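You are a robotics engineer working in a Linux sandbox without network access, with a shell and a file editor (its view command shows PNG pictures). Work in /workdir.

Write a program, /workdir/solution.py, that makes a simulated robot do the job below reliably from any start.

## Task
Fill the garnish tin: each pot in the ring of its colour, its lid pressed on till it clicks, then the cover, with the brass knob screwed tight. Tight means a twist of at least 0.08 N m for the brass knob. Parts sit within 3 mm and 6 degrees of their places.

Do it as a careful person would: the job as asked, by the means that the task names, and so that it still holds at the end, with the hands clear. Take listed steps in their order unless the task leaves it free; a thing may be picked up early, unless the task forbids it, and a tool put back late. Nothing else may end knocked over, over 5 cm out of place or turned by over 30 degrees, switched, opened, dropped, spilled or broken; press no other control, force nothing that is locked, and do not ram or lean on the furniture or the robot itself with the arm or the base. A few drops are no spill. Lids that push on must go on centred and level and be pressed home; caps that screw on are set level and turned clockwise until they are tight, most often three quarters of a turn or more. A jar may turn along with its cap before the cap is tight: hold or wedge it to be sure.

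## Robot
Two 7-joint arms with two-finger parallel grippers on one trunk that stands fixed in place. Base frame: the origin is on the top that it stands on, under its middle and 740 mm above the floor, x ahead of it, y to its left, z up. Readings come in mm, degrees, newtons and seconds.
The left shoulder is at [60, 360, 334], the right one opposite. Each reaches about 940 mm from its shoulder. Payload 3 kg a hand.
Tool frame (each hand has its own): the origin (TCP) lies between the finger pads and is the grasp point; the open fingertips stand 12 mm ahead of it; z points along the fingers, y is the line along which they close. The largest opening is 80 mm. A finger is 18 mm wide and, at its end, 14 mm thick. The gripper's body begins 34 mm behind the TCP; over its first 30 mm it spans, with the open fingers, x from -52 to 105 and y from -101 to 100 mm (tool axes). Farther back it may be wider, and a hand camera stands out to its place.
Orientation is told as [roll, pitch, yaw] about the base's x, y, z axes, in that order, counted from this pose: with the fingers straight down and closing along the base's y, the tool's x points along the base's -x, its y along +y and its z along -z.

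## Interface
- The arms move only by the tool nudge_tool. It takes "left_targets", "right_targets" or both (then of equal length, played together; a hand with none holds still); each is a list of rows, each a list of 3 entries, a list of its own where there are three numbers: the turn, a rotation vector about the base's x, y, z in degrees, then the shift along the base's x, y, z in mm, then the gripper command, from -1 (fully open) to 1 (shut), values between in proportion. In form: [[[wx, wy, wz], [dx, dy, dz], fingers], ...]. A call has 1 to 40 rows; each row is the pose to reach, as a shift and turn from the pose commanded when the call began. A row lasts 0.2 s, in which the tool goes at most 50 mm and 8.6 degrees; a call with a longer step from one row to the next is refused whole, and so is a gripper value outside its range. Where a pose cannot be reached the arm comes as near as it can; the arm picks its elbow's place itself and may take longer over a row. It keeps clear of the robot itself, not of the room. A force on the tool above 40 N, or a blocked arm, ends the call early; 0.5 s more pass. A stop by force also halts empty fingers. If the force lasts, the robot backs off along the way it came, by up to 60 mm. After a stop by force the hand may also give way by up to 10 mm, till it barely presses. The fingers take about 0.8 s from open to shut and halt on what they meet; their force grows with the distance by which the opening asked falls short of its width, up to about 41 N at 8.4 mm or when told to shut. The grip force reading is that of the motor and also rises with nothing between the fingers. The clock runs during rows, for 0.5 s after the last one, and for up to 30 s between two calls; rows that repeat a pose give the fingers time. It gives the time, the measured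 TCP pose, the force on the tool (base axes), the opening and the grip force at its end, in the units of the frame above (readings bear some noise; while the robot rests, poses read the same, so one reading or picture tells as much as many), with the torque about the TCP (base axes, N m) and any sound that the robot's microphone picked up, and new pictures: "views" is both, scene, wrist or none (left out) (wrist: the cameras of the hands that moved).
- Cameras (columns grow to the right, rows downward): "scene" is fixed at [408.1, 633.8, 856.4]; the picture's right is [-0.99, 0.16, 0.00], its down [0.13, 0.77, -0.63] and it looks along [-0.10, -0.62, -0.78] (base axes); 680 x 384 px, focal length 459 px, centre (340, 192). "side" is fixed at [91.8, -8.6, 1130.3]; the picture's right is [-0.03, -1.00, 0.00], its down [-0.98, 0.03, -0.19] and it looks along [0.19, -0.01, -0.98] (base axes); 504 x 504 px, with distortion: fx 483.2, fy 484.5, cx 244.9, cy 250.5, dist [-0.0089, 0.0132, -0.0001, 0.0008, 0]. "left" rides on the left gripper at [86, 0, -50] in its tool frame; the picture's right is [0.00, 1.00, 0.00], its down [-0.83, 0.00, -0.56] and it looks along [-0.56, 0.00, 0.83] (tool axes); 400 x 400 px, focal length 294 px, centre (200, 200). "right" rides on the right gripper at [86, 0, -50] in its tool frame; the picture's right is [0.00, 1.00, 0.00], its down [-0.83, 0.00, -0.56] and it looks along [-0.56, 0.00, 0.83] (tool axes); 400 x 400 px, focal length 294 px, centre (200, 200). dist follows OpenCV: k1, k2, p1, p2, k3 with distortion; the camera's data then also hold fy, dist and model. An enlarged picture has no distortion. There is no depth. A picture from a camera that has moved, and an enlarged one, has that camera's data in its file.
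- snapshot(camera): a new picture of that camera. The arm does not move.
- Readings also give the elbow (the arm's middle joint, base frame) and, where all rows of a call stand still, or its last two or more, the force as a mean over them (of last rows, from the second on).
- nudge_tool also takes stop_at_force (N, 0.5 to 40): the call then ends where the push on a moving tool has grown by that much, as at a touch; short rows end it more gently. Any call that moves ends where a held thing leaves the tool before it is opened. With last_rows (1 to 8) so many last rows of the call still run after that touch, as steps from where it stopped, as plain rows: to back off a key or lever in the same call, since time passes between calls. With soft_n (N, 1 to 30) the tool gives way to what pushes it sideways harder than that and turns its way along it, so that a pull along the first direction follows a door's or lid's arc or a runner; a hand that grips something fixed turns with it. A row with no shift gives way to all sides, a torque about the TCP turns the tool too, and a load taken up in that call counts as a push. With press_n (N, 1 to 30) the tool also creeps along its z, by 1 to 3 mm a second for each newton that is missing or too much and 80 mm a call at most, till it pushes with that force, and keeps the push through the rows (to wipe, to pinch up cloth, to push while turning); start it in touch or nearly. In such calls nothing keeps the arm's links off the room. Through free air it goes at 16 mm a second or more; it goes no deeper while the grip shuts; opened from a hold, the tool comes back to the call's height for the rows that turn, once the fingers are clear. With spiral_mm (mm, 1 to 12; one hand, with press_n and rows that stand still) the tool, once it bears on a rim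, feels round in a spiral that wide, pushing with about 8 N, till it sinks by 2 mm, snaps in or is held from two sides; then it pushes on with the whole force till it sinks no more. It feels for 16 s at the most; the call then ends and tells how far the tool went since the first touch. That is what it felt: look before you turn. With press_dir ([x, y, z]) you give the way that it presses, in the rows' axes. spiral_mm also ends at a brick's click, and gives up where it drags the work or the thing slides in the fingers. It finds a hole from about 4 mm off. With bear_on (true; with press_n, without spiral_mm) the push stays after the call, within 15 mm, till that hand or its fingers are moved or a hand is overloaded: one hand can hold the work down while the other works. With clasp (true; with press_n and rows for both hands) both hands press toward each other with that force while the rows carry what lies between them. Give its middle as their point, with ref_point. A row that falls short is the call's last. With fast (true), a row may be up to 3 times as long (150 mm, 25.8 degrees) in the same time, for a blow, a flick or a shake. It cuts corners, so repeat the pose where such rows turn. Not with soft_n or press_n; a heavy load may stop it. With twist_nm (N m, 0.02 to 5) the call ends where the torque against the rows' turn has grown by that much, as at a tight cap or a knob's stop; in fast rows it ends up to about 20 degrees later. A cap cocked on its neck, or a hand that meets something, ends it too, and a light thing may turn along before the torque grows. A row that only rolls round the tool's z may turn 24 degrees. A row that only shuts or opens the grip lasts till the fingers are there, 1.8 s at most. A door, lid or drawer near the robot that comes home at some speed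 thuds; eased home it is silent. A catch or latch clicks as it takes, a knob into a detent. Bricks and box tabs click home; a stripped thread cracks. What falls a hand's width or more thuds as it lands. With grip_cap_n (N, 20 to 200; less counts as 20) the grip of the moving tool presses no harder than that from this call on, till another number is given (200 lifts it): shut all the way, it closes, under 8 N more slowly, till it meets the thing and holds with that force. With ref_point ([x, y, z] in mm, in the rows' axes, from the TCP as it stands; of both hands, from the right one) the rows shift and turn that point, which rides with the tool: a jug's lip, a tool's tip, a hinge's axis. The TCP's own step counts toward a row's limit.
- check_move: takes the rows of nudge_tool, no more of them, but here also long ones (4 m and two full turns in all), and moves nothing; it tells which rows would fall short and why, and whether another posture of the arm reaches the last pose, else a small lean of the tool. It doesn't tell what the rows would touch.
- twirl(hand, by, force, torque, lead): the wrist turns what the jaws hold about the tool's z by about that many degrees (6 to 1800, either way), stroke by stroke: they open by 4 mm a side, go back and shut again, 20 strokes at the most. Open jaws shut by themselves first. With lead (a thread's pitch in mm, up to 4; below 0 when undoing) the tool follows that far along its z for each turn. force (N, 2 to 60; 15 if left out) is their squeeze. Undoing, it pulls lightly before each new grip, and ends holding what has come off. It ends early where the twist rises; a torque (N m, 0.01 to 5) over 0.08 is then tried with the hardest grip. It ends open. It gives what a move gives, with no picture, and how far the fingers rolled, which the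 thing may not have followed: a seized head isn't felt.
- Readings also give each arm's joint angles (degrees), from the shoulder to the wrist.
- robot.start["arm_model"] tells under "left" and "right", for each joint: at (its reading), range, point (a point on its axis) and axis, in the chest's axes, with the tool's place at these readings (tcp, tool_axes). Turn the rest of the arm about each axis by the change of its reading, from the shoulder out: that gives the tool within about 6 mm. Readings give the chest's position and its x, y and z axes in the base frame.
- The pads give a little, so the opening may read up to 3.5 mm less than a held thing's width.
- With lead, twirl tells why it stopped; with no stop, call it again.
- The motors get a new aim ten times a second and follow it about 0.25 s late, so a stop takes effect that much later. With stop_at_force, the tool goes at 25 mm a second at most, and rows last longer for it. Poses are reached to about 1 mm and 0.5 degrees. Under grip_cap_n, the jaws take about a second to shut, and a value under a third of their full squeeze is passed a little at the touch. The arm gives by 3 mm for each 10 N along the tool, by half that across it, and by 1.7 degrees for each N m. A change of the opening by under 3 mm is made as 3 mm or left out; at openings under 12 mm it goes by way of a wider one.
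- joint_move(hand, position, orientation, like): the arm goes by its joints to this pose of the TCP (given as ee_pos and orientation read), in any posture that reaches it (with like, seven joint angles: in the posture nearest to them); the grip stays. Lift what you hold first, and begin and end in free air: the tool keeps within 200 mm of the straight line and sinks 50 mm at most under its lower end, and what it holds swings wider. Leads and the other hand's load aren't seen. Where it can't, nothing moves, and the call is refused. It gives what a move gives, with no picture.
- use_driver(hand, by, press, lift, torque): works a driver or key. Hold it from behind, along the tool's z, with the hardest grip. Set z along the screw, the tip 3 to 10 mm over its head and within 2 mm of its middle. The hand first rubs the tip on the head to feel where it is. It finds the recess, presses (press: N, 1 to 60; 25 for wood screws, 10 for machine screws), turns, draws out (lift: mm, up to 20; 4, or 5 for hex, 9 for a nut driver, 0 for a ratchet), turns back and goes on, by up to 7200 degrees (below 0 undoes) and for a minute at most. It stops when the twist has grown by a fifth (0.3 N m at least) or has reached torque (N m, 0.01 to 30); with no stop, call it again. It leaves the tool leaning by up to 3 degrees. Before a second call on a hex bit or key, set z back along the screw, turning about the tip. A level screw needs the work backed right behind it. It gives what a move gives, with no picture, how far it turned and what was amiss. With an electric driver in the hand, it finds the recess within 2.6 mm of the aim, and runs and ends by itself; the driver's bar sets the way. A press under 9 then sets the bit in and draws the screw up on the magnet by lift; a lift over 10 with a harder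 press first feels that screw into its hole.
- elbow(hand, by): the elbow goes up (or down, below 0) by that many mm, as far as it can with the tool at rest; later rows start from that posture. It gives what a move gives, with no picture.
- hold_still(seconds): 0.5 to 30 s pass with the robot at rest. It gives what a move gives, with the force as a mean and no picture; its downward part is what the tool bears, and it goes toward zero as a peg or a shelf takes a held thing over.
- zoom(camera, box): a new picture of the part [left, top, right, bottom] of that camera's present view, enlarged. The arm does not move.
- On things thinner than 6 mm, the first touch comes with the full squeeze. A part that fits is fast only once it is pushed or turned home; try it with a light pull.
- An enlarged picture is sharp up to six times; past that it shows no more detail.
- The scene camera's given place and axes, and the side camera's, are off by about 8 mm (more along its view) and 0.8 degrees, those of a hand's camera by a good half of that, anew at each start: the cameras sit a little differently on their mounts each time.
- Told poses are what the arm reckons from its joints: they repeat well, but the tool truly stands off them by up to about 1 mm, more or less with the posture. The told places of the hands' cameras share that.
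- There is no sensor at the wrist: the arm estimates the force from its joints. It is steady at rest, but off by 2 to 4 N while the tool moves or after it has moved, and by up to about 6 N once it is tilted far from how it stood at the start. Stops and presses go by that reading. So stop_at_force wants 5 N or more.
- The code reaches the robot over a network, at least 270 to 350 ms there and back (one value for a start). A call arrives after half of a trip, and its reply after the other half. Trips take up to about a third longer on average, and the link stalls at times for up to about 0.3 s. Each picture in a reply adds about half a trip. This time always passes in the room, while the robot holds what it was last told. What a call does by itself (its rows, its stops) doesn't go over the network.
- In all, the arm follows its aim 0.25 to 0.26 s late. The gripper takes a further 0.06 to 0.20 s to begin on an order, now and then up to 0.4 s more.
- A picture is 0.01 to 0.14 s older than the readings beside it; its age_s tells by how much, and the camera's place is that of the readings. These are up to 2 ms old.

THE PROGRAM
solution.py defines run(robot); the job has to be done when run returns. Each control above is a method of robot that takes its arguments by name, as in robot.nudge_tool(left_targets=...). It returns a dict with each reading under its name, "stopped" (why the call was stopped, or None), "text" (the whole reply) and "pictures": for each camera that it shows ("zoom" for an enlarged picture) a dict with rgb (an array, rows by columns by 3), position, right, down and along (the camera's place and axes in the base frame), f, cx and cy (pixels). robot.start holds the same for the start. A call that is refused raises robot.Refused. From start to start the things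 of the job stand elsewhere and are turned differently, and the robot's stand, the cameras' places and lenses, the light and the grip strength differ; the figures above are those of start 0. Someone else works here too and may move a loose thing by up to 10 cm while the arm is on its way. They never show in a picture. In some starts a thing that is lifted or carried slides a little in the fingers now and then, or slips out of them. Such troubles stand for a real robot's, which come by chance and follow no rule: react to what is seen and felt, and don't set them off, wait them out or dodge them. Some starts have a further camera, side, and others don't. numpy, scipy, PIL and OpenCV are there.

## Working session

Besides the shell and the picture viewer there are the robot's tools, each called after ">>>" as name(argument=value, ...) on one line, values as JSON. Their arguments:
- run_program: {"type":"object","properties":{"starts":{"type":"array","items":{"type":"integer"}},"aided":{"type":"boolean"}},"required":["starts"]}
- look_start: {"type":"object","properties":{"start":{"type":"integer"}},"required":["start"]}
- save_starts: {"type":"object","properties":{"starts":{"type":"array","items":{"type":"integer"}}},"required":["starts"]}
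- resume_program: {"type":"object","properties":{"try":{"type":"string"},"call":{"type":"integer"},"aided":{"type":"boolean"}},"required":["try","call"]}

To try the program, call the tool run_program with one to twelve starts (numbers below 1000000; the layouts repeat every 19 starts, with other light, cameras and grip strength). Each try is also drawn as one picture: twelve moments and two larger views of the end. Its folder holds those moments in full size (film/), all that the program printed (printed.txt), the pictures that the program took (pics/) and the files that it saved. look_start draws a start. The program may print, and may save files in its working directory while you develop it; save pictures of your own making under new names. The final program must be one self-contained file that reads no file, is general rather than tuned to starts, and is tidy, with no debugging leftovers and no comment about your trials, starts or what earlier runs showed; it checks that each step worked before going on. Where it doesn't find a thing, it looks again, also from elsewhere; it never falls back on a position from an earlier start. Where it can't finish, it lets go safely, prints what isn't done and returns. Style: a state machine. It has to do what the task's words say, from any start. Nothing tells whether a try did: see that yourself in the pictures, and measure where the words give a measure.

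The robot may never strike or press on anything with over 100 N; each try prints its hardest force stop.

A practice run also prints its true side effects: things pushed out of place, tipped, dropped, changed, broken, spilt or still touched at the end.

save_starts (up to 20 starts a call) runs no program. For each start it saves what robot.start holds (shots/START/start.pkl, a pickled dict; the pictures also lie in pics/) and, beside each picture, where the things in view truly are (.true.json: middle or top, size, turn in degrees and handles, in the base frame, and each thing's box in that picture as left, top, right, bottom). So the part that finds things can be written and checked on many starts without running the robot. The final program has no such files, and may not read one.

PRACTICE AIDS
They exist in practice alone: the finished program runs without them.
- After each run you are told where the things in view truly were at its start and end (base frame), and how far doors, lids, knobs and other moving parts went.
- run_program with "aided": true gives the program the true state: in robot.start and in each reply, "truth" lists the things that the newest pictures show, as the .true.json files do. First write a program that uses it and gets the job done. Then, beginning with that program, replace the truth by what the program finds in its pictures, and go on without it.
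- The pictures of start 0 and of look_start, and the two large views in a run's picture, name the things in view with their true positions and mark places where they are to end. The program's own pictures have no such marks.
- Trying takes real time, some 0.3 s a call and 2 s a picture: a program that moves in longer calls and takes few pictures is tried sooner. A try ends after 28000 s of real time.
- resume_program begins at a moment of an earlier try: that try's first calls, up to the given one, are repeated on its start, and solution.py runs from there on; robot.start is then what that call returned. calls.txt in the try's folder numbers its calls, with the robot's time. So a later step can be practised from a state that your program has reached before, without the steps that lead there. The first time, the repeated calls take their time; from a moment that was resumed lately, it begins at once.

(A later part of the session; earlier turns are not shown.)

```bash
cd /workdir; ls runs/015_start0 runs/009_start0 runs/008_start0; grep -n -i "knob" runs/015_start0/log.txt | head; tail -60 runs/015_start0/log.txt | cut -c1-200; for r in 006 007 008 009; do echo == $r; tail -32 runs/${r}_start0/printed.txt | cut -c1-200; done
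```

```text
runs/008_start0:
calls.txt
film
film.png
log.pkl
pics
printed.txt
solution.py

runs/009_start0:
calls.txt
film
film.png
p0.pkl
p0.png
p1.pkl
p1.png
p2.pkl
p2.png
p3.pkl
p3.png
pics
printed.txt
solution.py

runs/015_start0:
calls.txt
film
film.png
printed.txt
solution.py
== 006
twist 0.15
right t 236.1 [370.3, -22.8, 95.4] [-0.7, -0.3, 86.6] F [-0.8, -0.6, 0.9] M [0.12, 0.07, 0.15] op 28.2 41.0 q [19.9, 13.5, 25.1, 145.4, -16.0, 22.4, -27.5] stopped in row 3 (right hand): the torque gr
[('garnish tin', [370.0, -24.0, 30.0], -84.0, 0, [0.0, 60.0]), ('tin cover', [370.0, -23.0, 68.0], 151.0, 0, [50.0, 86.0])]
right t 237.9 [370.4, -22.8, 95.4] [-0.7, -0.3, 86.6] F [-0.2, 0.5, -1.4] M [0.13, 0.04, 0.15] op 28.2 41.4 q [19.8, 13.5, 25.1, 145.4, -16.0, 22.4, -27.5] None []
twist 0.2
right t 240.8 [370.8, -22.8, 95.1] [-1.0, -0.4, 79.5] F [0.2, 0.1, 0.5] M [0.14, -0.01, 0.04] op 28.2 40.5 q [21.5, 13.4, 23.5, 145.5, -15.8, 22.0, -20.4] stopped in row 7 (right hand): the torque gre
[('garnish tin', [370.0, -24.0, 30.0], -84.0, 0, [0.0, 60.0]), ('tin cover', [371.0, -23.0, 68.0], 152.0, 0, [50.0, 86.0])]
right t 242.7 [370.8, -22.6, 95.1] [-1.0, -0.4, 79.5] F [0.6, -0.5, 0.6] M [0.12, -0.01, 0.01] op 28.2 40.3 q [21.5, 13.4, 23.5, 145.5, -15.8, 22.0, -20.4] None []
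twist 0.3
right t 243.9 [370.7, -22.1, 94.8] [-1.2, -0.6, 79.3] F [0.3, 0.3, 2.0] M [0.06, -0.07, 0.13] op 28.2 41.1 q [21.7, 13.5, 23.4, 145.5, -16.2, 21.8, -19.9] stopped in row 2 (right hand): the torque gre
[('garnish tin', [371.0, -23.0, 30.0], -85.0, 0, [0.0, 60.0]), ('tin cover', [371.0, -23.0, 68.0], 153.0, 0, [50.0, 86.0])]
right t 245.8 [370.8, -22.2, 94.8] [-1.2, -0.5, 79.3] F [-0.9, 0.3, 2.2] M [0.06, -0.07, 0.12] op 28.2 41.0 q [21.7, 13.5, 23.4, 145.5, -16.2, 21.8, -19.9] None []
twist 0.4
right t 247.3 [371.7, -22.1, 94.5] [-1.2, -0.7, 77.0] F [0.1, -0.1, 2.1] M [0.05, 0.06, 0.12] op 28.2 40.7 q [22.0, 13.5, 22.9, 145.4, -16.0, 21.6, -17.8] stopped in row 3 (right hand): the torque gre
[('garnish tin', [371.0, -23.0, 30.0], -85.0, 0, [0.0, 60.0]), ('tin cover', [372.0, -23.0, 68.0], 151.0, 0, [50.0, 86.0])]
right t 249.1 [371.7, -22.1, 94.5] [-1.2, -0.7, 77.1] F [0.5, -0.7, 1.6] M [0.1, 0.06, 0.12] op 28.2 41.2 q [22.0, 13.5, 22.9, 145.4, -16.1, 21.6, -17.8] None []
twist 0.6
right t 251.5 [373.1, -20.5, 94.3] [-1.3, -1.1, 73.0] F [0.0, -0.6, 1.2] M [0.07, 0.11, 0.08] op 28.2 41.0 q [22.9, 13.7, 22.1, 145.3, -15.9, 21.1, -13.9] stopped in row 4 (right hand): the torque gre
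[('garnish tin', [372.0, -21.0, 30.0], -86.0, 0, [0.0, 60.0]), ('tin cover', [373.0, -21.0, 68.0], 148.0, 0, [50.0, 86.0])]
right t 253.3 [373.1, -20.5, 94.3] [-1.3, -1.1, 73.0] F [0.5, -1.2, 0.7] M [0.08, 0.09, 0.07] op 28.2 41.1 q [22.9, 13.7, 22.1, 145.3, -15.9, 21.2, -13.9] None []
twist 0.8
right t 258.6 [374.0, -18.1, 94.3] [-0.9, -1.6, 54.9] F [0.0, 0.6, 0.5] M [0.15, -0.01, 0.0] op 28.5 40.8 q [26.6, 13.6, 18.8, 145.0, -14.0, 21.0, 3.0] stopped in row 14 (right hand): the torque grew 
[('garnish tin', [373.0, -19.0, 30.0], -88.0, 0, [0.0, 60.0]), ('tin cover', [374.0, -19.0, 68.0], 131.0, 0, [50.0, 86.0])]
right t 260.5 [374.1, -18.1, 94.3] [-0.9, -1.6, 54.9] F [-0.7, 0.7, 0.6] M [0.15, -0.02, 0.0] op 28.5 40.9 q [26.6, 13.6, 18.8, 144.9, -14.0, 21.0, 3.0] None []
twist 1.0
right t 267.7 [376.5, -15.2, 94.3] [-0.5, -2.1, 26.2] F [-1.1, -1.0, 21.6] M [0.1, 0.29, 0.91] op 28.5 41.2 q [33.0, 13.6, 13.0, 144.4, -11.8, 20.9, 30.3] None []
[('garnish tin', [375.0, -17.0, 30.0], -89.0, 0, [0.0, 60.0]), ('tin cover', [376.0, -16.0, 68.0], 105.0, 0, [50.0, 86.0])]
right t 269.5 [376.5, -15.2, 94.3] [-0.5, -2.1, 26.1] F [-0.7, -0.4, 19.5] M [0.12, 0.24, 0.89] op 28.5 41.3 q [33.0, 13.6, 13.0, 144.4, -11.8, 20.9, 30.5] None []
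twist 1.5
right t 274.3 [375.7, -15.9, 94.1] [-0.2, -2.0, -3.9] F [0.0, -3.1, 20.0] M [0.25, 0.35, 0.63] op 28.8 40.8 q [39.3, 13.4, 7.4, 144.2, -9.1, 21.7, 58.8] None []
[('garnish tin', [375.0, -17.0, 30.0], -90.0, 0, [0.0, 60.0]), ('tin cover', [375.0, -16.0, 68.0], 83.0, 0, [50.0, 86.0])]
right t 276.1 [375.8, -15.9, 94.1] [-0.2, -2.0, -4.0] F [-0.1, -3.0, 20.1] M [0.22, 0.34, 0.58] op 28.8 40.9 q [39.3, 13.3, 7.4, 144.2, -9.1, 21.7, 58.9] None []
== 007
(291, -342) 0 row 1, 2 (row 1: the arm would meet the robot's body; short by 38.0 mm and 0.0 degrees; another posture of the arm reaches the last pose) 0.2
(291, -342) 45 row 1, 2 (row 1: the arm would meet the robot's body; short by 54.0 mm and 13.0 degrees; another posture of the arm reaches the last pose) 0.2
(291, -342) 90 row 1, 2 (row 1: the arm would meet the robot's body; short by 38.0 mm and 18.0 degrees; another posture of the arm reaches the last pose) 0.3
(291, -342) 135 row 1, 2 (row 1: the arm would meet the robot's body; short by 39.0 mm and 27.0 degrees; another posture of the arm reaches the last pose) 0.3
48
refused it found no way there; nothing moved
   wanted [-126.9   10.6  148.   171.7  161.8  -18.2   39. ] [ 200. -331.  110.] 0.16
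row 1 (row 1: the arm would meet the robot's body; short by 149.0 mm and 85.0 degrees; no clear posture reaches the last pose from here; it does with the tool turned by [0.0, 15.0, 0.0] degrees about 
refused it found no way there; nothing moved
   wanted [ -33.5  -11.2   34.6  172.  -159.5  -18.3  -19. ] [ 200. -331.  110.] 0.17
row 1 (row 1: the arm would meet the robot's body; short by 149.0 mm and 85.0 degrees; no clear posture reaches the last pose from here; it does with the tool turned by [0.0, 15.0, 0.0] degrees about 
right t 28.4 [455.6, -360.2, 212.9] [0.1, -0.2, -0.2] F [1.4, 0.2, 0.9] M [0.14, 0.04, 0.0] op 80.1 0.0 q [-0.2, -15.2, 0.2, 155.1, 0.2, 39.9, 0.0] None []
   wanted [  0 -15   0 155   0  40   0] [ 455.9 -360.   212.5] 0.44
112
refused it found no way there; nothing moved
   wanted [  87.6    9.1 -122.1  166.7 -156.6  -19.7  -27. ] [ 219. -433.  110.] 0.14
row 1 (row 1: the arm would meet the robot's body; short by 123.0 mm and 60.0 degrees; another posture of the arm reaches the last pose) 0.3
refused it found no way there; nothing moved
   wanted [ 45.4 -10.  -59.3 167.  154.1 -20.   41. ] [ 219. -433.  110.] 0.14
row 1 (row 1: the arm would meet the robot's body; short by 123.0 mm and 60.0 degrees; another posture of the arm reaches the last pose) 0.3
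right t 31.2 [455.6, -360.2, 212.9] [0.1, -0.2, -0.2] F [1.3, 0.4, 1.1] M [0.12, 0.03, 0.0] op 80.1 0.0 q [-0.2, -15.2, 0.2, 155.1, 0.2, 39.9, 0.0] None []
   wanted [  0 -15   0 155   0  40   0] [ 455.9 -360.   212.5] 0.43
0
Traceback (most recent call last):
  File "solution.py", line 102, in run
    for q in Q[np.argsort(-m)[[0,6]]]:
               ~~~~~~~~~~~~~~^^^^^^^
IndexError: index 0 is out of bounds for axis 0 with size 0
== 008
== 009
left t 3.7 [166.4, 758.2, 360.2] [0.0, 0.2, 29.8] F [1.0, 1.4, 0.0] M [0.03, 0.06, 0.02] op 80.1 0.0 q [-72.3, -24.9, -2.4, 140.0, -1.2, 65.1, -44.2] None []
none (40, -150)
right t 6.9 [169.6, -40.0, 220.4] [-0.2, 10.3, 170.1] F [-0.2, -0.5, 1.0] M [0.17, -0.01, 0.0] op 80.1 0.0 q [80.4, -27.7, -6.7, 164.8, -19.6, 43.2, -81.3] None []
none (20, -130)
right t 10.0 [229.7, 0.3, 100.1] [0.0, -25.1, 180.0] F [1.6, -0.1, 2.3] M [0.2, -0.09, -0.08] op 80.1 0.0 q [48.3, 9.1, 10.3, 146.4, 29.9, 42.3, -146.7] None []
right t 13.1 [330.4, -329.1, 119.6] [0.0, -15.3, -179.9] F [1.0, 0.3, 1.2] M [0.17, -0.03, -0.05] op 80.1 0.0 q [22.5, -13.4, -18.7, 168.9, -4.8, 39.2, -171.1] None []
right t 17.1 [60.1, -639.5, 120.2] [-0.1, -15.0, 90.1] F [-0.4, -0.1, 0.0] M [0.22, 0.08, -0.09] op 80.1 0.1 q [-65.9, -12.9, -26.8, 167.6, -9.7, 39.5, -173.2] None []grep: runs/015_start0/log.txt: No such file or directory
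tail: cannot open 'runs/015_start0/log.txt' for reading: No such file or directory
```

```bash
cd /workdir; head -c 5000 runs/015_start0/printed.txt | cut -c1-220; echo; echo ======; grep -v "^\[(" runs/006_start0/printed.txt | head -30 | cut -c1-170
```

```text
(291, -343) 740 [  72.   49.    0.   77.   -0.   54. -108.] False 
(300, -310) 712 [  72.   44.   -3.   87.    2.   49. -111.] False 
(310, -280) 687 [  68.   40.    1.   94.   -1.   46. -111.] True [  67.   40.    2.   94.   -2.   46. -110.]
(320, -250) 663 [  68.   36.   -2.  101.    1.   43. -114.] True [  66.   36.    1.  101.   -1.   43. -113.]
(350, -343) 760 [  65.   54.    3.   68.   -3.   58. -111.] False 
(420, -320) 769 [  61.   56.    2.   64.   -2.   60. -117.] True [  61.   56.    2.   65.   -2.   59. -117.]
(230, -300) 682 [  76.   39.   -1.   96.    1.   45. -105.] False 
(250, -380) 764 [  77.   55.   -1.   67.    1.   58. -105.] False 
(420, -250) 708 [  59.   43.    1.   88.   -1.   49. -120.] True [  58.   44.    2.   88.   -1.   49. -120.]
no like True [ 29.  85.  81.  72. -82.  83. -80.]
steps [True, False, False, False, False]
from side True False

======
right t 223.2 [370.3, -23.8, 95.4] [-0.3, 0.0, 30.1] F [0.3, -0.6, 0.7] M [0.24, -0.03, 0.06] op 48.6 0.2 q [29.5, 12.7, 16.3, 145.2, -10.0, 23.0, 24.6] None []
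right t 226.1 [369.9, -23.7, 95.7] [-0.5, 0.0, 90.2] F [0.6, -0.2, -0.7] M [0.13, 0.05, 0.06] op 48.6 0.1 q [19.2, 13.5, 25.8, 145.3, -16.1, 23.0, -31.1] None []
right t 228.5 [369.9, -23.7, 95.7] [-0.5, 0.0, 90.1] F [0.9, -0.3, -0.5] M [0.14, 0.05, 0.07] op 28.2 40.9 q [19.2, 13.5, 25.8, 145.3, -16.1, 23.0, -31.0] None []
right t 231.6 [370.0, -23.6, 95.6] [-0.6, 0.0, 90.1] F [-4.0, -2.9, 18.5] M [0.08, 0.11, 0.03] op 28.2 41.3 q [19.2, 13.5, 25.7, 145.3, -16.3, 22.8, -30.8] None []
twist 0.1
right t 232.8 [370.0, -23.7, 95.5] [-0.6, -0.2, 89.2] F [-0.5, -0.5, 0.3] M [0.13, 0.04, 0.09] op 28.2 40.4 q [19.2, 13.5, 25.6, 145.4, -16.0, 22.6, -30.1] stopped in row
right t 234.6 [370.0, -23.7, 95.5] [-0.6, -0.2, 89.2] F [-0.4, -0.8, -0.7] M [0.14, 0.05, 0.07] op 28.2 41.3 q [19.2, 13.5, 25.6, 145.4, -16.0, 22.6, -30.1] None []
twist 0.15
right t 236.1 [370.3, -22.8, 95.4] [-0.7, -0.3, 86.6] F [-0.8, -0.6, 0.9] M [0.12, 0.07, 0.15] op 28.2 41.0 q [19.9, 13.5, 25.1, 145.4, -16.0, 22.4, -27.5] stopped in row
right t 237.9 [370.4, -22.8, 95.4] [-0.7, -0.3, 86.6] F [-0.2, 0.5, -1.4] M [0.13, 0.04, 0.15] op 28.2 41.4 q [19.8, 13.5, 25.1, 145.4, -16.0, 22.4, -27.5] None []
twist 0.2
right t 240.8 [370.8, -22.8, 95.1] [-1.0, -0.4, 79.5] F [0.2, 0.1, 0.5] M [0.14, -0.01, 0.04] op 28.2 40.5 q [21.5, 13.4, 23.5, 145.5, -15.8, 22.0, -20.4] stopped in row 
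right t 242.7 [370.8, -22.6, 95.1] [-1.0, -0.4, 79.5] F [0.6, -0.5, 0.6] M [0.12, -0.01, 0.01] op 28.2 40.3 q [21.5, 13.4, 23.5, 145.5, -15.8, 22.0, -20.4] None []
twist 0.3
right t 243.9 [370.7, -22.1, 94.8] [-1.2, -0.6, 79.3] F [0.3, 0.3, 2.0] M [0.06, -0.07, 0.13] op 28.2 41.1 q [21.7, 13.5, 23.4, 145.5, -16.2, 21.8, -19.9] stopped in row 
right t 245.8 [370.8, -22.2, 94.8] [-1.2, -0.5, 79.3] F [-0.9, 0.3, 2.2] M [0.06, -0.07, 0.12] op 28.2 41.0 q [21.7, 13.5, 23.4, 145.5, -16.2, 21.8, -19.9] None []
twist 0.4
right t 247.3 [371.7, -22.1, 94.5] [-1.2, -0.7, 77.0] F [0.1, -0.1, 2.1] M [0.05, 0.06, 0.12] op 28.2 40.7 q [22.0, 13.5, 22.9, 145.4, -16.0, 21.6, -17.8] stopped in row 
right t 249.1 [371.7, -22.1, 94.5] [-1.2, -0.7, 77.1] F [0.5, -0.7, 1.6] M [0.1, 0.06, 0.12] op 28.2 41.2 q [22.0, 13.5, 22.9, 145.4, -16.1, 21.6, -17.8] None []
twist 0.6
right t 251.5 [373.1, -20.5, 94.3] [-1.3, -1.1, 73.0] F [0.0, -0.6, 1.2] M [0.07, 0.11, 0.08] op 28.2 41.0 q [22.9, 13.7, 22.1, 145.3, -15.9, 21.1, -13.9] stopped in row 
right t 253.3 [373.1, -20.5, 94.3] [-1.3, -1.1, 73.0] F [0.5, -1.2, 0.7] M [0.08, 0.09, 0.07] op 28.2 41.1 q [22.9, 13.7, 22.1, 145.3, -15.9, 21.2, -13.9] None []
twist 0.8
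right t 258.6 [374.0, -18.1, 94.3] [-0.9, -1.6, 54.9] F [0.0, 0.6, 0.5] M [0.15, -0.01, 0.0] op 28.5 40.8 q [26.6, 13.6, 18.8, 145.0, -14.0, 21.0, 3.0] stopped in row 14 
right t 260.5 [374.1, -18.1, 94.3] [-0.9, -1.6, 54.9] F [-0.7, 0.7, 0.6] M [0.15, -0.02, 0.0] op 28.5 40.9 q [26.6, 13.6, 18.8, 144.9, -14.0, 21.0, 3.0] None []
twist 1.0
right t 267.7 [376.5, -15.2, 94.3] [-0.5, -2.1, 26.2] F [-1.1, -1.0, 21.6] M [0.1, 0.29, 0.91] op 28.5 41.2 q [33.0, 13.6, 13.0, 144.4, -11.8, 20.9, 30.3] None []
right t 269.5 [376.5, -15.2, 94.3] [-0.5, -2.1, 26.1] F [-0.7, -0.4, 19.5] M [0.12, 0.24, 0.89] op 28.5 41.3 q [33.0, 13.6, 13.0, 144.4, -11.8, 20.9, 30.5] None []
twist 1.5
right t 274.3 [375.7, -15.9, 94.1] [-0.2, -2.0, -3.9] F [0.0, -3.1, 20.0] M [0.25, 0.35, 0.63] op 28.8 40.8 q [39.3, 13.4, 7.4, 144.2, -9.1, 21.7, 58.8] None []
```

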